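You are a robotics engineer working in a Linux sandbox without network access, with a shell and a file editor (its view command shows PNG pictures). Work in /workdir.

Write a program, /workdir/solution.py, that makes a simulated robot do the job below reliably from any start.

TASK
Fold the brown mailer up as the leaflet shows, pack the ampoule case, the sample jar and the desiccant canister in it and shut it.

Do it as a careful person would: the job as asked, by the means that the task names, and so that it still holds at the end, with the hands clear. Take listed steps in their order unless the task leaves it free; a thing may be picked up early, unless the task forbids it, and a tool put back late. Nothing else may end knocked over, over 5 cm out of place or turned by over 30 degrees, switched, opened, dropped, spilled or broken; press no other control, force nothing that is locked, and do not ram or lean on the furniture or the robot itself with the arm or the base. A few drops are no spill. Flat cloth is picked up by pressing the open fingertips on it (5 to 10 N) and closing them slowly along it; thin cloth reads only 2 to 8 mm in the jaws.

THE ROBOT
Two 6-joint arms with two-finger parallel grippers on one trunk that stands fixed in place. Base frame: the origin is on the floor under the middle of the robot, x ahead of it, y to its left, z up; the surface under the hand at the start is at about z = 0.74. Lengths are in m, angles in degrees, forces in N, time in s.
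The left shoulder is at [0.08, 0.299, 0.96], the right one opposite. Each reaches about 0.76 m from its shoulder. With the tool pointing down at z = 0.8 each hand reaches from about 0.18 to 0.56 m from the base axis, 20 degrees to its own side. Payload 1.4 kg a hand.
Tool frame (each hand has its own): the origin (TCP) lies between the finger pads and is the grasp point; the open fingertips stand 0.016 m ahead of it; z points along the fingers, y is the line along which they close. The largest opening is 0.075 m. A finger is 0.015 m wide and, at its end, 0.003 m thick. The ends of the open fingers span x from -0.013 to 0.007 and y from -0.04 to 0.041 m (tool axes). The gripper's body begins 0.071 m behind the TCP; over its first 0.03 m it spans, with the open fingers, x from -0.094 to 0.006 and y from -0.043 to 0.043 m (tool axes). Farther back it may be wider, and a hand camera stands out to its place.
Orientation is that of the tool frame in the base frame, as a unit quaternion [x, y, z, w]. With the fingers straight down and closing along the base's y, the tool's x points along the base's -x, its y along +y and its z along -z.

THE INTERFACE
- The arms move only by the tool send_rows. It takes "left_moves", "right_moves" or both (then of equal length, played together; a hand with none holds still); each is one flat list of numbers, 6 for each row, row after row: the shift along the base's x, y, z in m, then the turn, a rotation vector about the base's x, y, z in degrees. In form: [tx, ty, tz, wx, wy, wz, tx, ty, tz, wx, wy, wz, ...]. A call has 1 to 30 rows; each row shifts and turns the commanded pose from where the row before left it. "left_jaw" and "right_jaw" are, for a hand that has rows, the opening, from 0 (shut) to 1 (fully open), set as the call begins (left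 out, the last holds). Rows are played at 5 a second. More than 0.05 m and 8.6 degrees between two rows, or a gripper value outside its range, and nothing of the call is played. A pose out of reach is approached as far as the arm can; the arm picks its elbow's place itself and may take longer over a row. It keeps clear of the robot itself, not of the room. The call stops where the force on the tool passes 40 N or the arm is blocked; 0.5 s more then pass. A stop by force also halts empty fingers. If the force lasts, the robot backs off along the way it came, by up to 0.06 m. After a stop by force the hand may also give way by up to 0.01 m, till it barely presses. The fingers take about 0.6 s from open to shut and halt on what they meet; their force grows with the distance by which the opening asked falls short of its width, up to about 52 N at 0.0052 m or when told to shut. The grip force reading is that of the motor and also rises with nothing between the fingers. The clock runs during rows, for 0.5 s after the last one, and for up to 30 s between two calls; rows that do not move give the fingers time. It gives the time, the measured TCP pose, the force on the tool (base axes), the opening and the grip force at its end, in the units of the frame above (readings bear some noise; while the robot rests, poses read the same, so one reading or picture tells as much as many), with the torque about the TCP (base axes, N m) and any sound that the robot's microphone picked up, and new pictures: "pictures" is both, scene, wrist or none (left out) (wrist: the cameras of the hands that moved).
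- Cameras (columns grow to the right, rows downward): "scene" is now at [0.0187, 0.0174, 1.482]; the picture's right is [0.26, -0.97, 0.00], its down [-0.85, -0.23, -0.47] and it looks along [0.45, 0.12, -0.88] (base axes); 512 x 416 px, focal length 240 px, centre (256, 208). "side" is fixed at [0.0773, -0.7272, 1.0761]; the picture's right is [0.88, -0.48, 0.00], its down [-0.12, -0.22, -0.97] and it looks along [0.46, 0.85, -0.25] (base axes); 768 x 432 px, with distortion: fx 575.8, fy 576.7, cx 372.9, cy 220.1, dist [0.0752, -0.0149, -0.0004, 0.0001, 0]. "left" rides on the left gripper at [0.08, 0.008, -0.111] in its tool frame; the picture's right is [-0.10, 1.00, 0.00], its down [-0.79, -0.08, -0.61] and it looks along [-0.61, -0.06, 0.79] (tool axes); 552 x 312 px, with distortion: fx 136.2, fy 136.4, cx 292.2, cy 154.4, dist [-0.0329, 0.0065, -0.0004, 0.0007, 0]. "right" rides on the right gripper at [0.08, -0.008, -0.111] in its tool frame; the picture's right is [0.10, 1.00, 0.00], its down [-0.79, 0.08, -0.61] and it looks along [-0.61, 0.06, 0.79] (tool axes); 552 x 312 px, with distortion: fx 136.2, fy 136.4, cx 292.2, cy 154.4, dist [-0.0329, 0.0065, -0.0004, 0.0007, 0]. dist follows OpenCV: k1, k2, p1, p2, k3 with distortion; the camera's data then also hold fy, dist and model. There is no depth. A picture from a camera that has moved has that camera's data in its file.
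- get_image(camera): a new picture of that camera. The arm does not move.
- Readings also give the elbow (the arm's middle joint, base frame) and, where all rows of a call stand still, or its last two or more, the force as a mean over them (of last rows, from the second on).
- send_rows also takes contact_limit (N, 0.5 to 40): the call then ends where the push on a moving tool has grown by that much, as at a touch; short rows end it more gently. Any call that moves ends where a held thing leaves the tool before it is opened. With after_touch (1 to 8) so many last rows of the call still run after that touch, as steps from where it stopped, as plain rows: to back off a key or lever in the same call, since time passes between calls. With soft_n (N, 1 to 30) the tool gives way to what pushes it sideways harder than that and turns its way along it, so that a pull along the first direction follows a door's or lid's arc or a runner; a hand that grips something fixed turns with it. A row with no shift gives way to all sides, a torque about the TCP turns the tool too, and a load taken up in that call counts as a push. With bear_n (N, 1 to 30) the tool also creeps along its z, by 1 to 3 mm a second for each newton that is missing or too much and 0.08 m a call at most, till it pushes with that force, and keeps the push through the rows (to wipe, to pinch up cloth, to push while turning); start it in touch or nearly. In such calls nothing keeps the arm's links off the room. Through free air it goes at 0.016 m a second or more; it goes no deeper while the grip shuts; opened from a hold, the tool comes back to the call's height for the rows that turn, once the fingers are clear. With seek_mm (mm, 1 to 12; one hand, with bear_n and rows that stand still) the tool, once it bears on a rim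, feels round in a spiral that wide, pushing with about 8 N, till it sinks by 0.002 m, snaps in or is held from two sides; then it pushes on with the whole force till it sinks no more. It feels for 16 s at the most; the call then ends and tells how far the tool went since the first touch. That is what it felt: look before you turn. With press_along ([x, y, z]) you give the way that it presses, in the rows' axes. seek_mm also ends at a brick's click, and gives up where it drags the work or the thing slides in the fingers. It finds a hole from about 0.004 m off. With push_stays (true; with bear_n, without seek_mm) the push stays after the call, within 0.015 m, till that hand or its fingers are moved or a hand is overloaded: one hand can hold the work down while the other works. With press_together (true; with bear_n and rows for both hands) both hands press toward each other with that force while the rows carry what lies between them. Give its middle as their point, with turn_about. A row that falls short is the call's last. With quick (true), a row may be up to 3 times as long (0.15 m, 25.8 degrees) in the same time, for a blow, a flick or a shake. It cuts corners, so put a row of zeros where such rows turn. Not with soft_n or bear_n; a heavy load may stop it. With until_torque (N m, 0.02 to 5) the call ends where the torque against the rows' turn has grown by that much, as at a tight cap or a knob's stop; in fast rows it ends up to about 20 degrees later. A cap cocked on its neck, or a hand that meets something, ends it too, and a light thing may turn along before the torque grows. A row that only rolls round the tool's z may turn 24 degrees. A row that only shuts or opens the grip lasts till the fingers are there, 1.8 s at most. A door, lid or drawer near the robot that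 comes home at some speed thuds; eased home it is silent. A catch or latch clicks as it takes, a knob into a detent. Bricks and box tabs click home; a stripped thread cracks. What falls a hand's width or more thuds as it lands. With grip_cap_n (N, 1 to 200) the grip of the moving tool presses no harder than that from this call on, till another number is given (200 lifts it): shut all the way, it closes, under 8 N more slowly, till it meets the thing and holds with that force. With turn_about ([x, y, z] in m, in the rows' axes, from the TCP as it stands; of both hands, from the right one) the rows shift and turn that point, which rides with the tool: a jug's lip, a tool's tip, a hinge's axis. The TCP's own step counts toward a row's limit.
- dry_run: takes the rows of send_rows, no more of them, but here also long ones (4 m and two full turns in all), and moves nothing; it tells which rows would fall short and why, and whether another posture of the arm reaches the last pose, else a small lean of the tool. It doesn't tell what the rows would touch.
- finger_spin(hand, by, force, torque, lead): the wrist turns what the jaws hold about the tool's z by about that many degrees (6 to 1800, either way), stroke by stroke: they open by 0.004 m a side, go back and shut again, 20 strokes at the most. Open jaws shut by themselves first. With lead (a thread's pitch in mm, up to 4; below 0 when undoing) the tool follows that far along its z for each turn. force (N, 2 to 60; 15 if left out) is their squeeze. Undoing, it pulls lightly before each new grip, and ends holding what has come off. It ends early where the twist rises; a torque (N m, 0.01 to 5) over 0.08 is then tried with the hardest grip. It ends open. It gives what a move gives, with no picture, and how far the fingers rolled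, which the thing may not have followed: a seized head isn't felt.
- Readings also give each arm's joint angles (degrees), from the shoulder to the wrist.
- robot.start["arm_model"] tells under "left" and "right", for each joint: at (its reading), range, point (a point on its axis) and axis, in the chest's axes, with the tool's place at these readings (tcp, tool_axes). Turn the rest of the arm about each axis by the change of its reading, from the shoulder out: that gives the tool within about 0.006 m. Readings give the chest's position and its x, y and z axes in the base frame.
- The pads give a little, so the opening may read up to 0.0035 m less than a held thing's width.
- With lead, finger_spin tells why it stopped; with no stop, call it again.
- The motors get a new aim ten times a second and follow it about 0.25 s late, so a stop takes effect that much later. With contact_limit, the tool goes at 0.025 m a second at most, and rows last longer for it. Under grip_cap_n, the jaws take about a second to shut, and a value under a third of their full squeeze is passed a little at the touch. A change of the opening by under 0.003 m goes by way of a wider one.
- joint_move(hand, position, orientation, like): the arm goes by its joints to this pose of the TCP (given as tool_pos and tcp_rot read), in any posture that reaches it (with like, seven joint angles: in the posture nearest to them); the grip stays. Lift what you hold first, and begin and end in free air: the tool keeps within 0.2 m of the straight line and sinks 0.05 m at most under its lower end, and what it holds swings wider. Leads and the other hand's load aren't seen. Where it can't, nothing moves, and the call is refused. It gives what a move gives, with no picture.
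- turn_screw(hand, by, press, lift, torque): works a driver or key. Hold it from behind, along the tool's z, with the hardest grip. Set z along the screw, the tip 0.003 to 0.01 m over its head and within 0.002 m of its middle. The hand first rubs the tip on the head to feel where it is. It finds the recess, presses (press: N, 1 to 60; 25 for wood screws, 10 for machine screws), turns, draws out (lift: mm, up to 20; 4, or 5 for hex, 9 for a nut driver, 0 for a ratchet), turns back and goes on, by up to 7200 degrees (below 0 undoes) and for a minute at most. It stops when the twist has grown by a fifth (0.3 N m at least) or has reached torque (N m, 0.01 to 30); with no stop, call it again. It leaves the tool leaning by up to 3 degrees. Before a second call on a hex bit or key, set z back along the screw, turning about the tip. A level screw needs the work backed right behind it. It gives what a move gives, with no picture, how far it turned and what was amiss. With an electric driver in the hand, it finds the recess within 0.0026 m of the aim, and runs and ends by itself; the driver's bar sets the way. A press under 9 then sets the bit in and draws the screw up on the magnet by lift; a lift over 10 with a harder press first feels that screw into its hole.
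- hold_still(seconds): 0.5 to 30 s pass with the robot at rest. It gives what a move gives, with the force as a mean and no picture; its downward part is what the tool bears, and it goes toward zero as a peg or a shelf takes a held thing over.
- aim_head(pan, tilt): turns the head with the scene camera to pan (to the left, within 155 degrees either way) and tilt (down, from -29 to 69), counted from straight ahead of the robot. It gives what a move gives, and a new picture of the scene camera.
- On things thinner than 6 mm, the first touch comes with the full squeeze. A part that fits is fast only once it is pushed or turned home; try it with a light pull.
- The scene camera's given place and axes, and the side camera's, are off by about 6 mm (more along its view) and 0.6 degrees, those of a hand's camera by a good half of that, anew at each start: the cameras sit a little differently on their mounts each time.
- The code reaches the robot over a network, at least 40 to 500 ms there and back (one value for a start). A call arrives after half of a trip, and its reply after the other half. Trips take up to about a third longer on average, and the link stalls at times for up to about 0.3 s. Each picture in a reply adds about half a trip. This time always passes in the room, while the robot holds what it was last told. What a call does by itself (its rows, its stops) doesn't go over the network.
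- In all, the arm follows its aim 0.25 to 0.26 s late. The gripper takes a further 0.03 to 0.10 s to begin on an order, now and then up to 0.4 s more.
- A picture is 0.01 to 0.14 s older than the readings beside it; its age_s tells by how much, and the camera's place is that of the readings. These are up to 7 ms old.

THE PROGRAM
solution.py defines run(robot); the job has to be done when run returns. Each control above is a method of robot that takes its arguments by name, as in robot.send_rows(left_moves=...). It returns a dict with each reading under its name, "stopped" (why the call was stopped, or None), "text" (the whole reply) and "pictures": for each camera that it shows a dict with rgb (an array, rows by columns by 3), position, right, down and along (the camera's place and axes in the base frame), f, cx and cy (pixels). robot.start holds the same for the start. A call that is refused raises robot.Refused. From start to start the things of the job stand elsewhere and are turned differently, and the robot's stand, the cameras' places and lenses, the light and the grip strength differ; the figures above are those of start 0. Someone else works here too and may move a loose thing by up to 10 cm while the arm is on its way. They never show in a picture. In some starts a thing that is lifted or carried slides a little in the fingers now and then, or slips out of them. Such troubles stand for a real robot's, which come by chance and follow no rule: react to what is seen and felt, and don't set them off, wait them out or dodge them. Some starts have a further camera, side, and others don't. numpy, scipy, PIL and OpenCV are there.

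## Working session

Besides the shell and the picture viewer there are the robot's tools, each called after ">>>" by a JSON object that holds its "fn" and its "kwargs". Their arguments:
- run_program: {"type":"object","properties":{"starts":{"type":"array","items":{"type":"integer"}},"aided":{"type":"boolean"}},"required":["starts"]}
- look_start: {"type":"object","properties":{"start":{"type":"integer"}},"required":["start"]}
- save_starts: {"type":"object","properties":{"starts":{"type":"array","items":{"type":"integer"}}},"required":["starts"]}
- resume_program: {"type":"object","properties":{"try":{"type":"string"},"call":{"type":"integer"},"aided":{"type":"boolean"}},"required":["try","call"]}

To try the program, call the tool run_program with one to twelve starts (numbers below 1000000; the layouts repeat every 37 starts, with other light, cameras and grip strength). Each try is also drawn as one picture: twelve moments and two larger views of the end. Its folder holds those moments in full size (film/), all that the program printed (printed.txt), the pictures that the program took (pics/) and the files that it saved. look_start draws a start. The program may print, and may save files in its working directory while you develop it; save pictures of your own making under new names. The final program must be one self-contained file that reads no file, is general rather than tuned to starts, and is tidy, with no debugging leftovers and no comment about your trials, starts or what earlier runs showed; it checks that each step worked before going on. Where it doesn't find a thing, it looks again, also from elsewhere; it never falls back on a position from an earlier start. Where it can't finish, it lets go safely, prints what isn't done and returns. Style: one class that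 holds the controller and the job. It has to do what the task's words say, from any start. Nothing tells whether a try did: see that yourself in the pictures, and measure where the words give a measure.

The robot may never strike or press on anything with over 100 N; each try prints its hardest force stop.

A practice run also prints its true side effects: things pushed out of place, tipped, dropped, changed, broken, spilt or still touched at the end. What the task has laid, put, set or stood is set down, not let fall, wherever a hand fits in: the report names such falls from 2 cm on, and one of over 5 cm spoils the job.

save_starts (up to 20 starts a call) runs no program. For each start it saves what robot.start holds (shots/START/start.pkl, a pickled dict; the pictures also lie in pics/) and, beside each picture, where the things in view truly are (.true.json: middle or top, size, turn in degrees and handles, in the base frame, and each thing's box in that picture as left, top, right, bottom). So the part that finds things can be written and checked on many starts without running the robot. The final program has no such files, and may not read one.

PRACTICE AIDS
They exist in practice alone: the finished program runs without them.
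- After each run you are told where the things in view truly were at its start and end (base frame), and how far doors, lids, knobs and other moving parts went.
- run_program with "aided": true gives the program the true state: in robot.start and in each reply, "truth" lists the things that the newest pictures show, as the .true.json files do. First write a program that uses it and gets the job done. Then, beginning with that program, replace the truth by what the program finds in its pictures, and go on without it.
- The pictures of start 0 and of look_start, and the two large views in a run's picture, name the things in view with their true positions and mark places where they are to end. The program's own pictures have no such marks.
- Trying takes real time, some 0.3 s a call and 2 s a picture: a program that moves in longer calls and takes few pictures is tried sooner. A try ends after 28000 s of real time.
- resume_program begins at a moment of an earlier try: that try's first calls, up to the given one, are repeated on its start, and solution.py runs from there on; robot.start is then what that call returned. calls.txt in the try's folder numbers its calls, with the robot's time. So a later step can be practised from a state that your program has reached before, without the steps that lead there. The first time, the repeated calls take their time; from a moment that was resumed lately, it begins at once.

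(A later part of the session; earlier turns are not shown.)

```bash
cd /workdir && cat p2.py p3.py p4.py
```

```text
    # ------------------------------------------------------------ fitting edges

    def twists(self, frame_of, x, parts):
        """How a frame moves with each number of the estimate."""
        out, back = np.zeros((6, len(x))), inv(frame_of(x))
        for i in np.r_[parts]:
            step = frame_of(x + 0.01 * np.eye(len(x))[i]) @ back
            out[:, i] = 100 * np.r_[step[:3, 3], step[2, 1], step[0, 2], step[1, 0]]
        return out

    @staticmethod
    def edge_motion(picture, camera, points, along, outward):
        """Pixels of edge points, the edge's normals there, and how a twist moves them along these."""
        back = inv(camera)
        pixels, *moved = [project(picture, apply(back, points + 0.1 * d)) for d in (0, along, outward, *np.eye(3))]
        tangent, out, *shifts = 10 * (np.array(moved) - pixels)
        normal = tangent[:, ::-1] * (1, -1) / (norm(tangent, axis=1)[:, None] + 1e-9)
        normal *= np.sign((normal * out).sum(1))[:, None]
        gain = (np.array(shifts) * normal).sum(2).T
        return pixels, normal, gain, np.c_[gain, np.cross(points, gain)]

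    def card_edges(self, picture, x):
        """The mailer's outline as the picture should show it."""
        camera, frames = self.camera(picture, x), panel_frames(self.box(x), x[CREASES])
        eye, panel = camera[:3, 3], EDGES[:, 0].astype(int)
        u, v, up, origin = frames[panel][:, :3].transpose(2, 0, 1)
        middle = origin + EDGES[:, 1:2] * u + EDGES[:, 2:3] * v + CARD / 2 * up
        outward = EDGES[:, 3:4] * u + EDGES[:, 4:5] * v
        hidden_cut = ((eye - middle) * outward).sum(1) < 0
        points = middle + up * (CARD / 2 * hidden_cut * np.sign(((eye - middle) * up).sum(1)))[:, None]
        pixels, normal, gain, motion = self.edge_motion(picture, camera, points, np.cross(up, outward), outward)
        pixel = gain / ((gain * gain).sum(1)[:, None] + 1e-9)
        seen = (apply(inv(camera), points)[:, 2] > 30) & np.isfinite(sample(picture['light'], pixels))
        keep = np.flatnonzero(seen)
        behind, beside, within = (first_hit(frames, eye, middle[keep] + k * pixel[keep]) for k in (1.5, 4, -2))
        keep = keep[np.isinf(behind) & np.isinf(beside) & np.isfinite(within)]
        parts = (ARM[picture['name']] if picture['name'] in HANDS else HEAD, SHOT)
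        twists = self.twists(self.box, x, BOX) - self.twists(lambda y: self.camera(picture, y), x, parts)
        jacobian = motion[keep] @ twists
        for k, (_, point, axis, _) in enumerate(list(PANELS.values())[1:], 1):
            spin = np.radians(frames[k][:3, :2] @ axis)
            twist = np.r_[np.cross(apply(frames[k], (*point, CARD / 2)), spin), spin]
            jacobian[:, CREASES.start + k - 1] = motion[keep] @ twist * CARRIED[panel[keep], k]
        return pixels[keep], normal[keep], jacobian

    def finger_edges(self, picture, x):
        """The open fingers' outline as their own camera should show it."""
        hand, half = picture['name'], self.gap(picture['name']) / 2
        z, thick, slant = FINGER.T
        lines = []
        for s in (1, -1):
            for line, out in ((np.c_[6 + 0 * z, s * (half + thick), z], s), (np.c_[slant, s * half + 0 * z, z], -s)):
                lines += [(p, line[-1] - line[0], (0, out, 0)) for p in line]
            lines += [((5, s * (half + 0.8), 16), (0, 1, 0), (0, 0, 1))] * 4
        points, along, outward = np.array(lines, float).transpose(1, 0, 2)

        def mount(y):
            return self.mount[hand] @ nudge(y[ARM[hand]][18:])

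        pixels, normal, _, motion = self.edge_motion(picture, mount(x), points + (0, -0.7, 0), along, outward)
        return pixels, normal, -motion @ self.twists(mount, x, np.r_[ARM[hand]][18:])

    @staticmethod
    def edge_offsets(image, light, pixels, normal, reach):
        """How far out along each normal the image falls most steeply; nan where no edge shows."""
        steps = np.arange(-reach.max() - 1.5, reach.max() + 1.51, 0.25)
        line = pixels[:, None] + steps[None, :, None] * normal[:, None]
        profile, steps = sample(image, line), steps[6:-6]
        fall = np.nan_to_num(profile[:, :-12] - profile[:, 12:])
        if light is not None:
            shade = sample(light, line, 0)
            fall[np.minimum(shade[:, :-12], shade[:, 12:]) < 0.4 * np.nanmedian(shade[:, 0])] = 0
        best = (fall * np.exp(-0.5 * (steps / reach[:, None]) ** 2) * (abs(steps) <= reach[:, None])).argmax(1)
        peak = fall[np.arange(len(best)), best]
        weight = np.clip(fall - 0.6 * peak[:, None], 0, None) * (abs(np.arange(len(steps)) - best[:, None]) < 8)
        return np.where(peak > 12, (weight * steps).sum(1) / (weight.sum(1) + 1e-9), np.nan)

    def fit(self, picture, edges, image, light=None, noise=1.0):
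        """Refine the estimate until the edges lie where the picture has them; gives whether enough of them do."""
        self.assume(SHOT, 0, np.array(SHOT_SPREAD) * (1 if picture['name'] in HANDS else 0.25))
        prior, x = inv(self.cov), self.x.copy()
        for share in (1, 0.7, 0.45, 0.3, 0.15, 0.05):
            pixels, normal, jacobian = edges(picture, x)
            if len(pixels) < 10:
                return False
            spread = np.sqrt(((jacobian @ self.cov) * jacobian).sum(1))
            reach = np.clip(2 + 2.5 * share * np.minimum(spread, 10), 2.5, None)
            offsets = self.edge_offsets(image, light, pixels, normal, reach)
            found = np.isfinite(offsets)
            a, b, scale = jacobian[found], offsets[found], reach[found] / 4
            step = np.zeros(len(x))
            for width in (3, 2, 1, 1, 1):
                weight = 1 / (1 + ((b - a @ step) / (width * scale)) ** 2) / noise ** 2
                information = prior + a.T @ (a * weight[:, None])
                step = np.linalg.solve(information, a.T @ (weight * b) - prior @ (x - self.x))
            x += step
        close = (abs(b - a @ step) < 1).sum()
        self.last_fit = close, found.sum(), len(pixels)
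        if close < max(15, 0.5 * found.sum()):
            return False
        self.x, self.cov = x, inv(information)
        self.cov = (self.cov + self.cov.T) / 2
        return True

    def fit_card(self, picture):
        return self.fit(picture, self.card_edges, picture['brown'], picture['light'])

    def fit_fingers(self, picture):
        return self.fit(picture, self.finger_edges, -picture['light'], noise=0.5)

    # ------------------------------------------------------------ finding the things and the free bench

    def spot(self, picture, name, grid):
        """The best match for a thing on a grid: its score and its (x, y, yaw)."""
        length, width, height, _ = THINGS[name]
        tone, size = self.from_above(picture, grid, height), grid[1, 0, 0] - grid[0, 0, 0]
        seen = np.isfinite(tone[..., 0]).astype(np.float32)
        red, yellow, light = np.moveaxis(np.nan_to_num(tone), -1, 0)
        blue = ramp(-yellow, 0.25, 0.45)
        colour = {'ampoule case': np.maximum(blue, ramp(red - 1.5 * yellow, 0.08, 0.2) * ramp(light, -1.0, -0.7)),
                  'desiccant canister': 1.2 * ramp(yellow, 0.42, 0.65) * ramp(red, 0.35, 0.5),
                  'sample jar': ramp(-light, 0.45, 0.8) * ramp(-yellow, -0.4, -0.2)}[name]
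        ground = np.maximum((abs(red) < 0.1) & (abs(yellow) < 0.13), (red > 0.17) & (yellow > 0.08)) * (1 - colour).clip(0)
        offsets, best = cells((0, 0), (54, 54), size), (-np.inf, None, None)

        def mean(values, kernel):
            kernel = (kernel / kernel.sum()).astype(np.float32)
            return cv2.filter2D(values, -1, kernel, borderType=cv2.BORDER_CONSTANT)

        for yaw in range(0, 180, 12) if length > width else [0]:
            along, across = np.moveaxis(abs(offsets @ rot((0, 0, yaw))[:2, :2]), -1, 0)
            out = np.maximum(along - length / 2, across - width / 2) if length > width else np.hypot(along, across) - width / 2
            inside, ring = out < 0, (out > 5) & (out < 14)
            score = (mean(colour, inside) / (0.2 + 0.8 * mean(seen, inside))
                     - (mean(seen * (1 - ground) + 0.5 * colour, ring) + 0.02) / (mean(seen, ring) + 0.02))
            if length > width:
                score -= 0.5 * (1 - ramp(mean(blue, out < 3), 0.01, 0.05))
            peak = np.unravel_index(score.argmax(), score.shape)
            best = max(best, (score[peak], peak, yaw))
        score, peak, yaw = best
        along, across = np.moveaxis((grid - grid[peak]) @ rot((0, 0, yaw))[:2, :2], -1, 0)
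        window = (abs(along) < length / 2 + 5) & (abs(across) < width / 2 + 6)
        if seen[window].mean() < 0.97 or score < 0.3:
            return score - 0.1, np.r_[grid[peak], yaw]
        weights = colour[window] + 1e-9
        (xx, xy), (_, yy) = np.cov(grid[window].T, aweights=weights)
        return score, np.r_[np.average(grid[window], 0, weights), atand(2 * xy, xx - yy) / 2]

    def find(self, name, pictures, near=None, to_beat=LIKELY):
        """Look for a thing all over the bench or near a place, and note where it is if the score beats the given one."""
        grid = cells((460, 60), (340, 540), 3) if near is None else cells(near[:2], (150, 150), 1.5)
        score, place = max((self.spot(picture, name, grid) for picture in pictures), key=lambda found: found[0])
        if score > to_beat:
            self.things[name] = place
        return max(score, to_beat)

    def map_bench(self, pictures):
        """Chart how far each spot is from anything in the way, and how far inside the bench's near edge."""
        grid = cells(*BENCH)
        tones = np.array([self.from_above(picture, grid) for picture in pictures])
        seen, green = np.isfinite(tones[..., 0]), (abs(tones[..., 0]) < 0.09) & (abs(tones[..., 1]) < 0.11) & (tones[..., 2] > -0.7)
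        green = np.where(seen[0], green[0], green.any(0))
        green = cv2.morphologyEx(green.astype(np.uint8), cv2.MORPH_OPEN, np.ones((4, 4), np.uint8))
        _, labels, sizes, _ = cv2.connectedComponentsWithStats(green)
        green = np.isin(labels, 1 + np.flatnonzero(sizes[1:, 4] > 0.15 * sizes[1:, 4].max()))
        hull = cv2.approxPolyDP(cv2.convexHull(grid[green].astype(np.float32)), 12, True)[:, 0].astype(float)
        footing, beyond = np.full(green.shape, np.inf), np.zeros(green.shape, bool)
        for a, b in zip(hull, np.roll(hull, -1, 0)):
            inward = (b - a)[::-1] * (-1, 1) / norm(b - a)
            if a @ inward > 0:
                footing = np.minimum(footing, (grid - a) @ inward)
            else:
                beyond |= (grid - a) @ inward < 0
        taken = seen.any(0) & ~green & (footing > 12)
        view = self.view(pictures[0], grid)
        blank = self.paint(view, panel_frames(self.box(), self.x[CREASES])) > 0
        taken &= cv2.dilate(blank.astype(np.uint8), np.ones((9, 9), np.uint8)) == 0
        for name, place in self.things.items():
            taken &= norm(grid - place[:2], axis=2) > THINGS[name][0] / 2 + 26
        taken = cv2.morphologyEx((taken | beyond).astype(np.uint8), cv2.MORPH_OPEN, np.ones((3, 3), np.uint8))
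        self.room, self.footing = signed_distance(taken), np.minimum(footing, 1000)

    @staticmethod
    def charted(chart, points):
        """A chart's values at these points."""
        middle, half, size = BENCH
        cell = (np.asarray(points)[..., :2] - middle + half) / size
        return map_coordinates(chart, np.moveaxis(cell, -1, 0), order=1, mode='nearest')

    # ------------------------------------------------------------ moving

    def restart(self, hand):
        """Take the hand's present place as the one it was sent to."""
        self.sent[hand] = self.read(hand)
        self.angles[hand], self.slack[hand] = inverse(hand, self.sent[hand])[0], np.zeros(6)
        self.aim[hand] = (self.tip(hand), FREE)

    def at(self, point, matrix, force=FREE):
        """A waypoint given in the mailer's frame: fingertips there, pushing with that force."""
        box = self.box()
        return box @ pose(point, matrix), box[:3, :3] @ force

    def command(self, hand, tip, force):
        """The pose to send so that the soft, sticky joints bring the fingertips there and push with that force."""
        angles = self.motor_angles(hand, tip)[0]
        angles = angles + (1 + FLEX) * self.levers(hand, angles) @ force / STIFFNESS
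        self.slack[hand] = np.clip(self.slack[hand] + 3 * (angles - self.angles[hand]), -FRICTION, FRICTION)
        self.angles[hand] = angles
        return forward(hand, np.clip(angles + self.slack[hand], LOWEST + 1, HIGHEST - 1))[0]

    def route(self, hand, waypoints, step):
        """The waypoints with enough others between them for one row each."""
        path, (a, pull) = [], self.aim[hand]
        for b, push in waypoints:
            count = int(max(norm(b[:3, 3] - a[:3, 3]) / step, norm(rotvec(b @ inv(a))) / 6.5, norm(push - pull) / 5) + 0.99)
            path += [(blend(a, b, t), pull + t * (push - pull)) for t in np.linspace(0, 1, max(count, 1) + 1)[1:]]
            a, pull = b, push
        return path

    def plan_rows(self, routes, rest, braced):
        """The rows for these routes, each with the number of its waypoint; a braced hand pushes against the other."""
        rows = []
        for i in range(max(map(len, routes.values())) + rest):
            goals = {}
            for hand, route in routes.items():
                self.aim[hand] = route[min(i, len(route) - 1)]
                goals[hand] = self.command(hand, *self.aim[hand])
                if braced:
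                    tip, press = self.aim[OTHER[hand]]
                    goals[OTHER[hand]] = self.command(OTHER[hand], tip, press - self.aim[hand][1] * (0.5, 0.5, 0))
            steps = {h: np.r_[(goal - self.sent[h])[:3, 3] / 1000, rotvec(goal @ inv(self.sent[h]))]
                     for h, goal in goals.items()}
            parts = 1 + int(max(max(norm(s[:3]) / 0.049, norm(s[3:]) / 8.5) for s in steps.values()))
            rows += parts * [(i, {h: s / parts for h, s in steps.items()})]
            self.sent.update(goals)
        return rows

    def send(self, rows, jaws, **options):
        """Play some rows; gives why they were stopped, or None."""
        self.jaw.update(jaws)
        options.update({h + '_moves': [float(v) for row in rows for v in row[h]] for h in rows[0]})
        options.update({h + '_jaw': float(np.clip(gap / 75, 0, 1)) for h, gap in jaws.items()})
        self.now = self.robot.send_rows(**options)
        self.clicks += (self.now.get('heard') or '').count('click')
        if self.now['stopped']:
            self.adrift.update(HANDS)
            for hand in HANDS:
                self.restart(hand)
        for hand, shift, turn in re.findall(r'(left|right) hand out of reach.*?short by ([\d.]+) m and ([\d.]+)', self.now['text']):
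            self.adrift.add(hand)
            if float(shift) > 0.012 or float(turn) > 5:
                self.restart(hand)
                raise RuntimeError(f'the {hand} hand fell short of its aim')
        return self.now['stopped']

    def move(self, paths, step=35, jaws=(), rest=0, braced=False, pictures='none', again=2, **options):
        """Take one or both hands through their waypoints; a stop that leaves the work undisturbed is got over."""
        routes = {hand: self.route(hand, waypoints, step) for hand, waypoints in paths.items()}
        rows = self.plan_rows(routes, rest, braced)
        holding = {h: [aim] for h, aim in self.aim.items() if h not in paths and aim[1].any()}
        for first in range(0, len(rows), 30):
            reason = self.send([row for _, row in rows[first:first + 30]], dict(jaws),
                               pictures=pictures if first + 30 >= len(rows) else 'none', **options)
            if not reason:
                continue
            row = re.search(r'row (\d+)', reason)
            if not (again and row and ('left the tool' in reason or any(f'({h} hand)' in reason for h in holding))):
                raise RuntimeError(reason)
            if holding:
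                self.move(holding, again=0)
            done = rows[min(first + int(row[1]) - 1, len(rows) - 1)][0]
            remainder = {h: route[min(done, len(route) - 1):] for h, route in routes.items()}
            return self.move(remainder, step, jaws, rest, braced, pictures, again - 1, **options)

    def go(self, hand, waypoints, step=35, jaw=None, **options):
        """Take one hand through waypoints that are given in the mailer's frame."""
        self.move({hand: [self.at(*w) for w in waypoints]}, step, {} if jaw is None else {hand: jaw}, **options)

    def both(self, waypoints, step=20, jaw=None, **options):
        """Take both hands through waypoints; these come from a function of the hand."""
        self.move({h: [self.at(*w) for w in waypoints(h)] for h in HANDS}, step,
                  {} if jaw is None else dict.fromkeys(HANDS, jaw), **options)

    def grip(self, hands, gap, rows=3, **options):
        """Work the jaws with the arms at rest."""
        reason = self.send([dict.fromkeys(hands, np.zeros(6))] * rows, dict.fromkeys(hands, gap), **options)
        if reason:
            raise RuntimeError(reason)

    def wait(self, seconds):
        self.now = self.robot.hold_still(seconds=seconds)

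    def reaches(self, hand, tip, spare=12):
        """Whether the arm can take that pose and keep clear of its own plate."""
        angles, reach = self.motor_angles(hand, tip)
        if reach < spare or (angles < LOWEST + 5).any() or (angles > HIGHEST - 5).any():
            return False
        spheres = arm_spheres(hand, angles, 40)[:-6]
        return (norm((abs(spheres[:, :3] - PLATE_MIDDLE) - PLATE_HALF).clip(0), axis=1) - spheres[:, 3]).min() > 12

    def flight(self, hand, tip, height):
        """Waypoints up to that height, over by the joints, so that the wrist turns the way it can, and down."""
        start, end = (shifted(f, (0, 0, max(TABLE + height - f[2, 3], 0))) for f in (self.aim[hand][0], tip))
        a, b = self.motor_angles(hand, start)[0], self.motor_angles(hand, end)[0]
        path = [pose(blend(start, end, t)[:3, 3], self.tool(hand, a + t * (b - a), self.x)[:3, :3])
                for t in np.linspace(0, 1, int(abs(b - a).max() / 25) + 2)[1:-1]]
        rises, sinks = int(start[2, 3] > self.aim[hand][0][2, 3] + 1), int(end[2, 3] > tip[2, 3] + 1)
        return [(frame, FREE) for frame in [start] * 2 * rises + path + [end] * 2 * sinks + [tip]]

    def fly(self, tips, height, jaw=None, **options):
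        """Take hands to poses in the base frame, crossing at that height at least."""
        self.move({h: self.flight(h, tip, height) for h, tip in tips.items()}, 42,
                  {} if jaw is None else dict.fromkeys(tips, jaw), **options)

    def hop(self, hand, point, matrix, height, jaw=None, **options):
        self.fly({hand: self.at(point, matrix)[0]}, height, jaw, **options)

    def press(self, hand, spot, matrix, force):
        """Hold the mailer down at that spot with shut fingers."""
        z = CARD + 3 * abs(matrix[2, 1]) + 7 * abs(matrix[2, 0])
        self.go(hand, [((*spot, 40), matrix), ((*spot, 12), matrix), ((*spot, z), matrix),
                       ((*spot, z), matrix, (0, 0, -force))], 25, jaw=0)

    def release(self, hands, distance=30):
        """Stop pushing, and draw back: upright hands straight up, leaning ones along their fingers."""
        paths = {}
        for hand in hands:
            tip = self.aim[hand][0]
            back = np.array([0, 0, 1]) if tip[2, 2] < -0.8 else -tip[:3, 2]
            paths[hand] = [(tip, FREE), (shifted(tip, distance * back), FREE)]
        self.move(paths)

    def let_go(self):
        """After a setback: take the load off, open what grips and draw the low hands back."""
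        self.move({h: [(self.tip(h), FREE)] for h in HANDS})
        for hand in HANDS:
            gripping = self.gap(hand) > self.jaw[hand] + 1
            self.grip([hand], self.gap(hand) + 16 * gripping, grip_cap_n=200)
        low = [hand for hand in HANDS if self.tip(hand)[2, 3] < TABLE + 190]
        if low:
            self.release(low, 70)

    def settle(self, hands):
        """In free air, make sure of the commands of hands that were stopped or fell short."""
        for hand in self.adrift.intersection(hands):
            self.restart(hand)
            self.now = self.robot.joint_move(hand=hand, position=self.now[hand + '_tool_pos'],
                                             orientation=self.now[hand + '_tcp_rot'], like=self.now[hand + '_joint angles'])
            self.adrift.remove(hand)

    def park(self, hands, **options):
        """Take hands out of the way, and out of the head camera's view."""
        self.fly({h: pose((330, 292 * SIDE[h], TABLE + 320), attitude(0, 28)) for h in hands}, 190, **options)
        self.settle(hands)

    def stand_by(self, hands=HANDS, height=130):
        """Take hands beside the mailer, where their cameras see it."""
        box = self.box()
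        x, y = np.clip(box[:2, 3], (350, -40), (450, 130))
        self.fly({h: pose((x, y + SIDE[h] * (170 + 120 * max(SIDE[h] * box[1, 1], 0)), TABLE + height),
                          attitude(-60 * SIDE[h], 10)) for h in hands}, 110, pictures='both')
        self.settle(hands)

    def until(self, what, done, step, check, tries=3):
        """Repeat a step until a check shows that it has worked."""
        for _ in range(tries):
            if done():
                return
            try:
                step()
                check()
            except RuntimeError as setback:
                print(f'Setback with {what}: {setback}')
                self.let_go()
                check()
        if not done():
            raise RuntimeError(f'could not manage {what}')

    # ------------------------------------------------------------ feeling and bending panels

    def frame(self, name, changes=()):
        """A panel's frame in the mailer's, with some creases at other angles than now."""
        changes = dict(changes)
        return panel_frames(np.eye(4), [changes.get(n, self.crease(n)) for n in INDEX])[NAMES.index(name)]

    @staticmethod
    def standoff(name, spot, matrix):
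        """How far behind a spot of a panel the tips of shut fingers are when the fingers touch it."""
        outline = SHUT @ matrix.T
        over = panel_at(outline + (*spot[:2], 0)) == NAMES.index(name)
        over[:4] = True
        return outline[over, 2].max()

    def behind(self, name, angle, spot, matrix, push=0, crease=None):
        """A waypoint with the shut fingers at a spot of a panel's outside, when its crease, or another, is at that angle."""
        frame = self.frame(name, {crease or name: angle})
        return apply(frame, (*spot, -self.standoff(name, spot, frame[:3, :3].T @ matrix))), matrix, push * frame[:3, 2]

    def felt(self, hand, name, angle):
        """The angle, near the given one, at which a panel lies against the fingers."""
        for _ in range(4):
            tip = inv(self.box() @ self.frame(name, {name: angle})) @ self.tip(hand)
            angle += atand(tip[2, 3] + self.standoff(name, tip[:2, 3], tip[:3, :3]), radius_of(name, tip[:2, 3]))
        return angle

    def bend(self, hand, name, angle, goal, spot, matrix, stride=25):
        """Push a panel round its crease in strides, each with the force that the last one showed to be needed."""
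        needed, extra = SPRING * LENGTH[name] / radius_of(name, spot), 0
        for _ in range(int((goal - angle) / stride) + 5):
            aim = min(angle + stride, goal + 2)
            self.go(hand, [self.behind(name, a, spot, matrix, needed + extra) for a in np.linspace(angle, aim, 4)[1:]],
                    15, braced=True)
            angle = self.felt(hand, name, aim)
            extra = np.clip(self.effort(hand) @ self.frame(name, {name: angle})[:3, 2] - needed, -1.5, 12)
            if angle > goal - 3:
                break
        return angle
```

```bash
cd /workdir && cat p5.py
```

```text
    # ------------------------------------------------------------ getting ready

    def survey(self):
        """Find the blank and the things, get to know the arms, and choose where to work."""
        self.park(HANDS)
        self.now = self.robot.aim_head(pan=0, tilt=62)
        self.search(self.shoot('scene'))
        self.inspect(cameras=['scene'], spread=14)
        self.calibrate()
        self.look_round(THINGS)
        self.inspect()
        self.map_bench([self.shoot(camera) for camera in CAMERAS])
        self.choose_places()

    def calibrate(self):
        """Learn each arm's errors by looking at its own fingers and at the blank, in several postures."""
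        looks = dict.fromkeys(HANDS, 0)
        for aside, height, heading, pitch, lean, gap in 2 * POSTURES:
            x, y = np.clip(apply(self.box(), MIDDLE)[:2], (370, -20), (440, 100))
            self.fly({h: pose((x, y + aside * SIDE[h], TABLE + height), attitude(-heading * SIDE[h], pitch, -lean * SIDE[h]))
                      for h in HANDS}, 60, gap, pictures='both')
            if not self.fit_card(self.shoot('scene')):
                self.inspect(cameras=['scene'])
            for hand in HANDS:
                picture = self.shoot(hand)
                self.fit_fingers(picture)
                looks[hand] += self.fit_card(picture)
            if min(looks.values()) >= 3:
                return
        raise RuntimeError("the hands' cameras do not make out the blank")

    def look_round(self, names):
        """Look for things all over the bench: with the head, and then with the hands from place to place."""
        self.park(HANDS, pictures='both')
        scores = {name: self.find(name, [self.shoot('scene')]) for name in names}
        for x, y, heading in OUTLOOKS:
            unsure = [name for name in names if scores[name] < SURE]
            if unsure:
                self.fly({h: pose((x, y * SIDE[h], TABLE + 200), attitude(heading * SIDE[h])) for h in HANDS}, 200, pictures='both')
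                pictures = [self.shoot(camera) for camera in CAMERAS]
                scores.update({name: self.find(name, pictures, to_beat=scores[name]) for name in unsure})
        for name in names:
            if scores[name] <= LIKELY:
                raise RuntimeError(f'the {name} is nowhere to be seen')

    def locate(self, name):
        """Find a thing again, first about where it was."""
        if self.find(name, [self.shoot(camera) for camera in CAMERAS], self.things[name]) <= LIKELY:
            self.look_round([name])

    def lack(self, chart, frames, points, wanted):
        """By how much a chart falls short of what is wanted, at the worst of these points in any of these frames."""
        return max(wanted - self.charted(chart, [apply(frame, points) for frame in frames]).min(), 0)

    def sliding(self, goal):
        """Frames on the blank's way to a place: it is shifted first, and then turned about its middle."""
        start, end = self.box() @ pose(MIDDLE), on_table(goal) @ pose(MIDDLE)
        shift = (end - start)[:3, 3]
        between = shifted(start, shift)
        frames = [blend(start, between, t) for t in np.linspace(0, 1, int(norm(shift) / 40) + 2)]
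        frames += [blend(between, end, t) for t in np.linspace(0, 1, int(norm(rotvec(end @ inv(start))) / 12) + 2)[1:]]
        return [frame @ pose(-MIDDLE) for frame in frames]

    def choose_places(self):
        """Choose where the mailer is to lie across for its walls, and where straight for all the rest."""
        outline = CORNERS[:, :3]

        def across(place):
            frames, turn = [on_table(place)], wrap(self.x[BOX][2] - place[2])
            turning = [frames[0] @ about(MIDDLE, (0, 0, angle)) for angle in np.linspace(0, turn, 9)]
            return (3 * self.lack(self.room, turning, outline, 8) + self.lack(self.room, frames, patch(-80, 90, -300, 450), 0)
                    + 3 * self.lack(self.footing, frames, patch(-60, 60, -125, 290), 25)
                    + abs(place - (410, 90, 180)) @ (0.3, 0.1, 2))

        def straight(place):
            frames = [on_table(place)]
            return (3 * self.lack(self.room, frames, patch(-220, 220, -60, 170), 10)
                    + self.lack(self.room, frames, patch(-340, 340, -60, 130), 0)
                    + 3 * self.lack(self.footing, frames, patch(-150, 150, -70, 60), 20)
                    + abs(place - (422, 55, -90)) @ (0.5, 0.2, 0))

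        self.across = min(np.array(list(itertools.product(range(360, 446, 12), range(-20, 181, 20), (172, 180, 188)))), key=across)
        self.straight = min(np.array([(x, y, -90) for x in range(410, 451, 6) for y in range(-35, 111, 15) if x + y / 2 > 420]),
                            key=straight)
        turning = [blend(on_table(self.across), on_table(self.straight), t) for t in np.linspace(0, 1, 9)]
        self.keep_free((self.sliding(self.across), outline), (turning, patch(-218, 218, -55, 55)),
                       (turning[:1], patch(-65, 60, -210, 390)), (turning[-1:], patch(-245, 245, -110, 110)),
                       (turning[-1:], patch(-170, 170, -200, 180)))

    def keep_free(self, *areas):
        """Chart how far each spot is from the areas that the work needs; each is some frames and points in them."""
        used, corner = np.zeros(self.room.shape, np.uint8), np.subtract(*BENCH[:2])
        for frames, points in areas:
            for frame in frames:
                spots = (apply(frame, points)[:, :2] - corner) / BENCH[2]
                cv2.fillConvexPoly(used, cv2.convexHull(np.round(spots[:, ::-1]).astype(np.int32)), 1)
        self.spare = signed_distance(used)

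    def lay_out(self):
        self.until('laying out the blank', lambda: self.is_at(self.across, 16, 5), self.slide, self.look, 7)

    def slide(self):
        """Press on the flat blank with both hands and take it toward its place, as far as they can follow it."""
        def pressing(hand, point):
            pitch = 28 * ramp(stretch(hand, point), 420, 620) - 22 * ramp(-point[0], -320, -260)
            tip = pose(point + (0, 0, CARD + 7 * abs(sind(pitch))), attitude(bearing(hand, point), pitch))
            fine = self.charted(self.footing, [point])[0] > 15 and self.reaches(hand, tip, 25) and self.reaches(hand, shifted(tip, (0, 0, 45)))
            return (tip, self.spheres(hand, tip)) if fine else None

        frames = self.sliding(self.across)
        ways = {h: [[pressing(h, apply(frame, (*spot, 0))) for frame in frames] for spot in SPOTS] for h in HANDS}
        options = []
        for left, right in itertools.product(*ways.values()):
            good = [bool(a and b) and norm((a[0] - b[0])[:3, 3]) > 150 and apart(a[1], b[1]) > 40 for a, b in zip(left, right)]
            count = (good + [False]).index(False)
            if count > 1:
                upright = min(-tip[2, 2] for tip, _ in left[:count] + right[:count])
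                abreast = min((left[i][0] - right[i][0])[1, 3] for i in (0, count - 1))
                options.append((count + upright + min(abreast, 220) / 100, count, dict(left=left, right=right)))
        if not options:
            raise RuntimeError('the blank is out of reach')
        _, count, ways = max(options, key=lambda option: option[0])
        self.drag({h: [tip for tip, _ in ways[h][:count]] for h in HANDS})
        self.assume_at(frames[count - 1])

    def drag(self, tips):
        """Press with both hands and take them along together, pulling as hard as the bench's friction needs."""
        down = np.array((0, 0, -5.0))

        def pulling(a, b):
            shift = (b - a)[:3, 3] * (1, 1, 0)
            return [(blend(a, b, t), down + 3 * shift / (norm(shift) + 1)) for t in (1 / 3, 2 / 3, 1)]

        self.fly({h: shifted(tips[h][0], (0, 0, 45)) for h in HANDS}, 70, jaw=0)
        self.move({h: [(shifted(tips[h][0], (0, 0, 8)), FREE), (tips[h][0], FREE), (tips[h][0], down)] for h in HANDS}, 15)
        self.move({h: sum(map(pulling, tips[h], tips[h][1:]), []) for h in HANDS}, rest=1, again=0)
        for _ in range(3):
            lag = {h: (tips[h][-1] - self.tip(h))[:3, 3] * (1, 1, 0) for h in HANDS}
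            if max(map(norm, lag.values())) > 6:
                self.move({h: [(tips[h][-1], self.aim[h][1] + 0.13 * lag[h])] for h in HANDS}, rest=1, again=0)
        self.move({h: [(tips[h][-1], down), (tips[h][-1], FREE), (shifted(tips[h][-1], (0, 0, 45)), FREE)] for h in HANDS})

    # ------------------------------------------------------------ handling the things

    def grasp(self, name, place, hand, pitch, any_way=False):
        """The cost and the pose of the best way for a hand to hold a thing that stands at a place."""
        length, width = THINGS[name][:2]
        ahead, best = bearing(hand, place), (np.inf, None)
        frames = panel_frames(self.box(), self.x[CREASES])[EDGES[:, 0].astype(int)]
        card = np.einsum('nij,nj->ni', frames[:, :3, :2], EDGES[:, 1:3]) + frames[:, :3, 3]
        others = np.array([(*p[:2], TABLE + 8, THINGS[n][0] / 2) for n, p in self.things.items() if n != name]
                          + [(*p, 3) for p in card if p[2] > TABLE + 10])
        for heading in place[2] + np.array((0, 180)) if length > width and not any_way else ahead + np.arange(-90, 91, 30):
            tip = on_table((*place[:2], heading)) @ holding(pitch)
            if self.reaches(hand, tip) and self.reaches(hand, hovering(tip)):
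                spheres = self.spheres(hand, tip, width + 28)[:-12]
                room = min(apart(spheres, others) + 15, (self.charted(self.room, spheres) - spheres[:, 3]).min())
                cost = abs(wrap(heading - ahead)) / 15 + abs(pitch - PITCH) + stretch(hand, place) / 50 + max(25 - room, 0)
                best = min(best, (cost, tip), key=lambda option: option[0])
        return best

    def packing_hand(self, name, place):
        """The hand that can take a thing from there straight into the mailer, if one can."""
        cost, hand = min((self.grasp(name, place, hand, PITCH)[0], hand) for hand in HANDS)
        return hand if np.isfinite(cost) else None

    def take(self, name, hand, pitch):
        """Look at a thing from close by, and grip it."""
        place, width = self.things[name], THINGS[name][1]
        self.park(sorted(self.adrift | {OTHER[hand]}))
        self.fly({hand: hovering(self.grasp(name, place, hand, pitch)[1])}, 110, width + 28, pictures='wrist')
        seen = self.find(name, [self.shoot(hand)], place) > LIKELY
        tip = self.grasp(name, self.things[name], hand, pitch)[1]
        if not seen or tip is None or norm(self.things[name][:2] - place[:2]) > 25:
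            raise RuntimeError(f'the {name} is not where it was')
        self.move({hand: [(shifted(tip, (0, 0, 38)), FREE), (shifted(tip, (0, 0, 38)), FREE), (tip, FREE)]}, 15)
        self.grip([hand], 0, 7, grip_cap_n=25)
        self.check_hold(name, hand)

    def check_hold(self, name, hand):
        if not -6 < self.gap(hand) - THINGS[name][1] < 4:
            raise RuntimeError(f'the {name} is not in the fingers')

    def set_down(self, name, hand, tip, height):
        """Carry the held thing at that height, stand it down where the pose says, and leave it."""
        self.fly({hand: shifted(tip, (0, 0, 25))}, height, again=0)
        self.check_hold(name, hand)
        self.move({hand: [(tip, FREE), (tip, np.array((0, 0, -3.0)))]}, 8, rest=2, again=0)
        self.things[name] = self.put[name] = standing(tip)
        self.move({hand: [(tip, FREE)]})
        self.grip([hand], THINGS[name][1] + 16, grip_cap_n=200)
        self.move({hand: [(shifted(tip, (0, 0, height)), FREE), (shifted(hovering(tip), (0, 0, height - 40)), FREE)]}, 25, pictures='both')

    def is_aside(self, name):
        """Whether a thing is out of the way of the work and in easy reach, or as nearly so as it could be put."""
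        place = self.things[name]
        return (self.charted(self.spare, [place])[0] > THINGS[name][0] / 2 + 6 and min(stretch(h, place) for h in HANDS) < 610
                or name in self.put and norm(place[:2] - self.put[name][:2]) < 15)

    def set_aside(self, name):
        """Move a thing to the nearest free spot, if possible one from which it can be packed."""
        place, half = self.things[name], THINGS[name][0] / 2
        spots = cells(*BENCH[:2], 16).reshape(-1, 2)
        others = np.array([p[:2] for n, p in self.things.items() if n != name])
        lacks = ((self.charted(self.spare, spots), half + 18, 1.5), (self.charted(self.room, spots), 60, 1),
                 (self.charted(self.footing, spots), half + 25, 2), (cdist(spots, others).min(1), half + 60, 1), (spots[:, 0], 305, 0.5))
        crowding = sum(weight * (wanted - values).clip(0) for values, wanted, weight in lacks)
        ways = sorted((self.grasp(name, place, h, pitch)[0], h, pitch) for h in HANDS for pitch in PITCHES)
        for _, hand, pitch in [option for option in ways if np.isfinite(option[0])]:
            far = stretch(hand, spots)
            cost = crowding + 0.2 * (far - 490).clip(0) + 2 * (far - 590).clip(0) + norm(spots - place[:2], axis=1) / 30
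            options = [(cost[i], *self.grasp(name, spots[i], hand, pitch, True)) for i in np.argsort(cost)[:25]]
            tip = min(options, key=lambda option: option[0] + option[1])[2]
            if tip is not None:
                self.take(name, hand, pitch)
                return self.set_down(name, hand, tip, 40)
        raise RuntimeError(f'the {name} cannot be reached')

    def clear_bench(self):
        for name in THINGS:
            self.until(f'setting the {name} aside', lambda: self.is_aside(name), lambda: self.set_aside(name),
                       lambda: self.locate(name), 4)
        self.look()

    def is_inside(self, name):
        return (abs(apply(inv(self.box()), (*self.things[name][:2], 0))[:2]) < (70, 40)).all()

    def stow(self, name):
        """Carry a thing low to the mailer's side, lift it over, and stand it in its place."""
        hand, (u, v) = self.packing_hand(name, self.things[name]), THINGS[name][3]
        if not hand:
            return self.set_aside(name)
        self.take(name, hand, PITCH)
        beside, inside = (self.box() @ pose(point, rot((0, 0, 90))) @ holding(PITCH)
                          for point in ((-175 * SIDE[hand], v, 35), (u, v, CARD)))
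        self.fly({hand: beside}, 40, again=0)
        self.set_down(name, hand, inside, 85)

    def pack(self):
        self.keep_free(([self.box()], patch(-170, 170, -200, 180)))
        for name in THINGS:
            self.until(f'packing the {name}', lambda: self.is_inside(name), lambda: self.stow(name),
                       lambda: self.locate(name), 5)
        self.look()
```

```bash
cd /workdir && sed -n 1,260p p6.py
```

```text
    # ------------------------------------------------------------ the front and back walls
    # For these the mailer lies across: the right hand works from the lid's side, the left from the front wall's.

    def lift_end(self):
        """Lift the lid's end by friction on its edge, so far that it stays up and a finger fits under it."""
        hinge, radius, upright = hinge_at((LINE, 115.2, 0), (0, 1, 0)), 155.8, leaning(0)

        def edge(out, up, inward=0, down=0):
            return apply(hinge, (radius + out, up, 0)), upright, (0, -inward, -down)

        for _ in range(5):
            self.go('right', [edge(7, 14), edge(6, 4), edge(6, 0, 0, 1.5), edge(2, 0, 0, 1.5), edge(-1, 0, 2, 2),
                              edge(-1, 0, 9, 2)], 10, jaw=0, braced=True)
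            self.go('right', [edge(-1, 1, 9)] + [around(hinge, a, radius - 1, upright, 0, min(a / 14, 1.2), 9)
                                                 for a in (6, 15, 28, 40, 50)], braced=True)
            x, y, _ = self.where('right', hinge)
            angle, reached = atand(y, x), np.hypot(x, y)
            if abs(reached - radius) < 12:
                down = ((1, reached, 4.5), (0.7, radius - 1, 4.5), (0.4, radius - 1, 3), (0.3, radius + 2, 0))
                self.go('right', [around(hinge, angle * t, r, upright, grip=grip) for t, r, grip in down] + [edge(12, 25)],
                        braced=True)
                return
            self.go('right', [around(hinge, angle, radius + 13, upright), edge(12, 30)], braced=True)
        raise RuntimeError('the fingers slip off the end of the lid')

    def under_lid(self, holding_spot, holding_lean, force):
        """Hold the mailer down at a spot, and bring a finger under the lid's end."""
        flat = apply(self.frame('tuck'), (0, 268, 0))[2] < 16
        self.fly({'left': self.at(*on_line(holding_spot, 75, holding_lean))[0],
                  'right': self.at(*on_line(285, 50, 0 if flat else 55))[0]}, 90, jaw=0)
        self.press('left', (LINE, holding_spot), leaning(holding_lean), force)
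        if flat:
            self.lift_end()
        self.go('right', [on_line(v, z, 55) for v, z in ((284, 14), (272, 5), (250, 6))], 15)

    def crease_front(self):
        """Break the front crease by swinging all else up about it."""
        self.under_lid(-72, -25, 20)
        hinge = hinge_at((LINE, -54, 1.5), (0, 1, 0))
        up = ((6, 301), (15, 294), (25, 284), (35, 277), (45, 273), (55, 270), (66, 268), (75, 268))
        down = ((55, 272), (40, 280), (26, 292), (16, 305), (10, 340))
        self.go('right', [around(hinge, a, r, leaning(55), 4, 0.7) for a, r in up])
        self.go('right', [around(hinge, a, r, leaning(55), 4) for a, r in down], 45)
        self.release(['left'])
        self.expect({'front': 16, 'lid': 14})

    def overfold(self, hand, wall, angle, v, matrix):
        """Fold a wall in until its ears give way, so that it springs back no farther than upright."""
        self.bend(hand, wall, angle, 130, (LINE, v), matrix)
        spot = (LINE, v + 2 * np.sign(v))
        self.go(hand, [self.behind(wall, 140, spot, matrix, 10)], 15, braced=True)
        for force in (22, 24, 26, 28) if wall == 'front' else (26, 27, 28, 29):
            self.go(hand, [self.behind(wall, 147, spot, matrix, force)], 15, braced=True)
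            self.wait(8)
            if self.felt(hand, wall, 147) > 158:
                break
        self.wait(5)
        spot = (LINE, 100 * np.sign(v))
        self.go(hand, [self.behind(wall, a, spot, matrix, max(a - 85, 0) / 12) for a in (130, 110, 90, 72)], braced=True)
        self.expect({wall: 92, f'left {wall} ear': -44, f'right {wall} ear': -44})

    def fold_front(self):
        self.fly({'right': self.at(*on_line(50, 70, 45))[0], 'left': self.at(*on_line(-130, 40, -52))[0]}, 90, jaw=0)
        self.press('right', (LINE, 16), leaning(45), 18)
        self.go('left', [on_line(-122, 14, -52), on_line(-112, 6, -52),
                         around(hinge_at((LINE, -54, 1.5), (0, -1, 0)), 18, 46, leaning(-52), 4)], 15)
        self.overfold('left', 'front', 15, -103, leaning(-52))
        self.go('left', [on_line(-85, 80, -52)])
        self.release(['right'])

    def fold_back(self):
        if self.crease('back') < 28:
            self.under_lid(-22, -3, 15)
            hinge = hinge_at((LINE, 54, 1.5), (0, 1, 0))
            self.go('right', [around(hinge, a, 198, leaning(55), 4, 1) for a in (8, 20, 35, 50, 65, 80, 92)], 40)
            self.go('right', [around(hinge, a, 198, leaning(55), 4) for a in (75, 55, 35)] + [on_line(228, 60, 55)])
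        else:
            self.fly({'left': self.at(*on_line(-22, 75, -3))[0], 'right': self.at(*on_line(285, 50, 55))[0]}, 90, jaw=0)
            self.press('left', (LINE, -22), leaning(-3), 15)
        self.go('right', [on_line(v, z, 55) for v, z in ((200, 25), (150, 14), (110, 14), (98, 18))])
        self.overfold('right', 'back', 25, 106, leaning(55))
        self.go('right', [on_line(v, z, 55) for v, z in ((110, 25), (250, 30), (290, 60))])
        self.release(['left'], 80)
        self.expect({'lid': -46})

    def expect(self, creases):
        for name, angle in creases.items():
            self.assume(name, angle, 4)

    def look(self, doubts=(), guesses=({},), hands=HANDS):
        self.stand_by(hands)
        self.inspect(doubts, guesses, ('scene', *hands))

    def raise_walls(self):
        def ears(wall, angle):
            return {f'{hand} {wall} ear': angle for hand in HANDS}

        def look_at_front():
            self.look({'front': (0, 110), 'lid': (-5, 45), 'back': (-5, 20), **ears('front', (-60, 5))},
                      ({}, {'front': 5, **ears('front', 0)}))

        def look_at_back():
            self.look({'back': (0, 110), 'lid': (-70, 45), 'tuck': (-15, 20), 'front': (70, 110), **ears('back', (-60, 5))},
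                      ({}, {'back': 30, 'lid': 20, **ears('back', 0)}))

        self.until('the front wall', lambda: self.crease('front') > 82,
                   lambda: self.fold_front() if self.crease('front') > 9 else self.crease_front(), look_at_front, 6)
        self.until('the back wall', lambda: self.crease('back') > 82, self.fold_back, look_at_back)

    def carry(self):
        """Hold the mailer by its front wall and take it toward where it lies straight, as far as one grasp allows."""
        box, end, options = self.box(), on_table(self.straight), []
        path = [blend(box, end, t) for t in np.linspace(0, 1, 11)]
        for hand in HANDS:
            for u, heading, pitch in [(u, h, p) for p in (0, 25) for u in (35, -35, 62, -62) for h in (0, 180)]:
                grasp = pose(apply(self.frame('front'), (u, -90, 1.5)),
                             rot((90 - self.crease('front'), 0, 0)) @ attitude(heading, pitch))
                good = [self.reaches(hand, frame @ grasp) and self.reaches(hand, frame @ grasp @ pose((0, 0, -50)), 20)
                        for frame in path]
                options.append(((good + [False]).index(False), SIDE[hand] * box[1, 1] < 0.5, -len(options), hand, grasp))
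        count, _, _, hand, grasp = max(options)
        if count < 2:
            raise RuntimeError('the front wall is out of reach')
        self.park([OTHER[hand]])
        self.hop(hand, *way(grasp @ pose((0, 0, -45)))[:2], 90, jaw=30)
        self.go(hand, [way(grasp)], 15)
        self.pinch([hand])
        held = inv(self.tip(hand)) @ box
        self.move({hand: [(frame @ grasp, FREE) for frame in path[1:count]]}, 20)
        self.assume_at(self.tip(hand) @ held)
        self.grip([hand], 30)
        self.release([hand], 45)

    def pinch(self, hands):
        """Shut the jaws on one thickness of card."""
        self.grip(hands, 0)
        if not all(1 < self.gap(hand) < 5 for hand in hands):
            raise RuntimeError('the fingers did not meet the card')

    def is_at(self, goal, shift, turn):
        return norm(self.x[BOX][:2] - goal[:2]) < shift and abs(wrap(self.x[BOX][2] - goal[2])) < turn

    def straighten(self, shift=12, turn=4):
        """Carry the mailer to where it lies straight, unless it is that near already."""
        self.until('turning the mailer', lambda: self.is_at(self.straight, shift, turn), self.carry, self.look, 4)

    # ------------------------------------------------------------ the ears and the sides
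    # From here on the lid points away from the robot, and each hand works on its own side, where u has the sign s.

    def hold_floor(self, hand, v=0, force=15):
        """Hold the floor down for the other hand; moving toward the front wall, the fingers stand it upright."""
        u, matrix = -42 * SIDE[hand], attitude(90, 22, -15 * SIDE[hand])
        self.hop(hand, (u, 0, 70), matrix, 100, jaw=0)
        self.go(hand, [((u, v / 6, 14), matrix), ((u, v, 13), matrix)], 20)
        self.go(hand, [((u, v, 6), matrix), ((u, v, 6), matrix, (0, 0, -force))], 10)

    def leave_floor(self, hand):
        tip = inv(self.box()) @ self.aim[hand][0]
        middle = pose((tip[0, 3], -4, 20), tip[:3, :3])
        self.go(hand, [way(tip), way(shifted(tip, (0, 0, 8))), way(middle), way(shifted(middle, (0, 0, 75)))])

    def fold_ear(self, hand, wall):
        """Push an ear right round against its wall, so that it springs back to about square."""
        s, name = -SIDE[hand], f'{hand} {wall} ear'
        angle, spot = self.crease(name), (123 * s, 79 if wall == 'back' else -79)
        if wall == 'front':
            matrix = attitude(90 + 20 * s, 25, 6 * s)
            start = self.behind(name, min(angle, 0) - 25, spot, matrix)[0]
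            self.hop(hand, start + (0, -10, 60), matrix, 80, jaw=0)
            self.go(hand, [(start, matrix)], 20)
            angle = self.bend(hand, name, min(angle, 0), 20, spot, matrix, 33)
            matrix = attitude(90 + 35 * s, 25, 30 * s)
        else:
            angle, matrix = 0, attitude(90, 25, 52 * s)
            self.hop(hand, (175 * s, 0, 60), matrix, 60, jaw=0)
            self.go(hand, [((165 * s, 112, 45), matrix)])
            self.go(hand, [((140 * s, 112, 24), matrix), ((116 * s, 112, 18), matrix), ((118 * s, 85, 20), matrix, (0, -1, 0)),
                           self.behind(name, 0, spot, matrix, 1.5)], 20)
        angle = self.bend(hand, name, angle, 165, spot, matrix, 40)
        self.wait(5)
        back = [self.behind(name, a, spot, matrix, max(a - 90, 0) / 35) for a in (130, 105, 80, 65)]
        self.go(hand, back, 15)
        self.go(hand, [(back[-1][0] + (40 * s, 0, 20), matrix)], 25)
        self.expect({name: 0.58 * angle})

    def open_ears(self, hand):
        return [wall for wall in ('front', 'back') if self.crease(f'{hand} {wall} ear') < 76]

    def fold_ears(self, hand):
        self.hold_floor(OTHER[hand], -29, 17)
        for wall in self.open_ears(hand):
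            self.fold_ear(hand, wall)
        self.leave_floor(OTHER[hand])

    def ear_grasp(self, hand, wall, angle):
        """The grasp that holds an ear square to its wall, and the wall at that angle."""
        s, t, name = -SIDE[hand], 1 if wall == 'back' else -1, f'{hand} {wall} ear'
        point = apply(self.frame(name, {wall: angle, name: 90}), (s * (118 + 2 * t), 82 * t, 1.5))
        return pose(point, rot((t * (angle - 90), 0, 0)) @ attitude(90, 28 if wall == 'back' else 15))

    def square_ear(self, hand, wall):
        """Take hold of an ear, and by it set its wall upright."""
        grasp = self.ear_grasp(hand, wall, self.crease(wall))
        self.hop(hand, grasp[:3, 3] + (0, 0, 48), grasp[:3, :3], 78, jaw=34)
        self.go(hand, [way(grasp)], 15)
        self.pinch([hand])
        self.go(hand, [way(self.ear_grasp(hand, wall, 93), (0, 0, -2))], 10, rest=3)
        self.go(hand, [way(self.ear_grasp(hand, wall, 90))], 10)
        self.expect({wall: 90, f'{hand} {wall} ear': 90})

    def leave_ear(self, hand):
        self.grip([hand], 24)
        self.release([hand], 50)

    def crease_side(self, hand):
        """Square a side's ears, then break its crease by tipping the mailer over it."""
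        s = -SIDE[hand]
        self.hold_floor(OTHER[hand])
        self.square_ear(hand, 'front')
        self.leave_ear(hand)
        self.square_ear(hand, 'back')
        self.leave_floor(OTHER[hand])
        if self.crease(hand + ' outer') < 14:
            self.park([OTHER[hand]])
            for wall_angle, tilts, rest in ((93, (14, 28, 42, 55), 8), (90, (42, 28, 14, 0), 0)):
                grasp = self.ear_grasp(hand, 'back', wall_angle)
                self.go(hand, [way(about(np.array([93.3 * s, 0, 1.5]), (0, s * a, 0)) @ grasp, (0, 0, -1.5)) for a in tilts],
                        20, rest=rest)
            self.expect({hand + ' outer': 26})
        self.leave_ear(hand)

    def straddle(self, hand, outer, rim, inner, lean, gap=None, reach=40, push=2.8, hug=0):
        """A waypoint with the upper fingertip on the inner wall, and the gap that lays the lower one on the outer."""
        s, angles = -SIDE[hand], {hand + ' outer': outer, hand + ' rim': rim, hand + ' inner': inner}
        inside, outside = self.frame(hand + ' inner', angles), self.frame(hand + ' outer', angles)
        upper, line = apply(inside, (s * (158 + reach), 0, 0)), np.array([-s * cosd(lean), 0, sind(lean)])
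        gap = gap or apply(inv(outside), upper)[2] / (line @ outside[:3, 2])
        return (upper - line * gap / 2, attitude(90, 15, s * lean), push * inside[:3, 2] + hug * outside[:3, 2]), gap

    def roll_side(self, hand):
        """Raise a side, roll its inner wall over the ears and lock the tabs."""
        s, angle = -SIDE[hand], self.crease(hand + ' outer')
        hinge, matrix = hinge_at((93.3 * s, 0, 1.5), (s, 0, 0)), attitude(90, 15, 35 * s)
        self.hold_floor(OTHER[hand])
        if self.crease(hand + ' rim') + self.crease(hand + ' inner') < 40:
            start = around(hinge, min(angle, 40) - 12, 112, matrix, 4)
            self.hop(hand, start[0] + (24 * s, 0, 25), matrix, 85, jaw=0)
            rising = ((min(angle, 40), 108), (45, 104), (65, 101), (80, 98), (88, 96))
            self.go(hand, [(start[0] + (24 * s, 0, 0), matrix), start]
                    + [around(hinge, a, r, matrix, 4, 1.3) for a, r in rising], 25, braced=True)
            for gap in (19, 38, 56):
                self.go(hand, [self.straddle(hand, 88, 4, 2, 38, gap + 6 * (gap < 50), 32, 1.5)[0]], 15, jaw=gap, braced=True)
            stages = ((20, 42, 36, 0), (35, 42, 39, 0), (50, 42, 42, 0), (66, 34, 43, 1), (82, 24, 44, 2))
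            self.go(hand, [self.straddle(hand, 90, rim, 12, lean, 56.5, reach, hug=hug)[0] for rim, lean, reach, hug in stages],
                    15, braced=True)
        else:
            matrix, half = attitude(90, 15, 42 * s), 37.5 * np.array([-s * cosd(42), 0, sind(42)])
            lower = [around(hinge, a, r, matrix, push=push) for a, r, push in
                     ((angle - 14, 80, 0), (angle - 6, 60, 0), ((angle + 90) / 2, 46, 2), (90, 34, 3))]
            self.hop(hand, lower[0][0] + half + (10 * s, 0, 25), matrix, 110, jaw=75)
```

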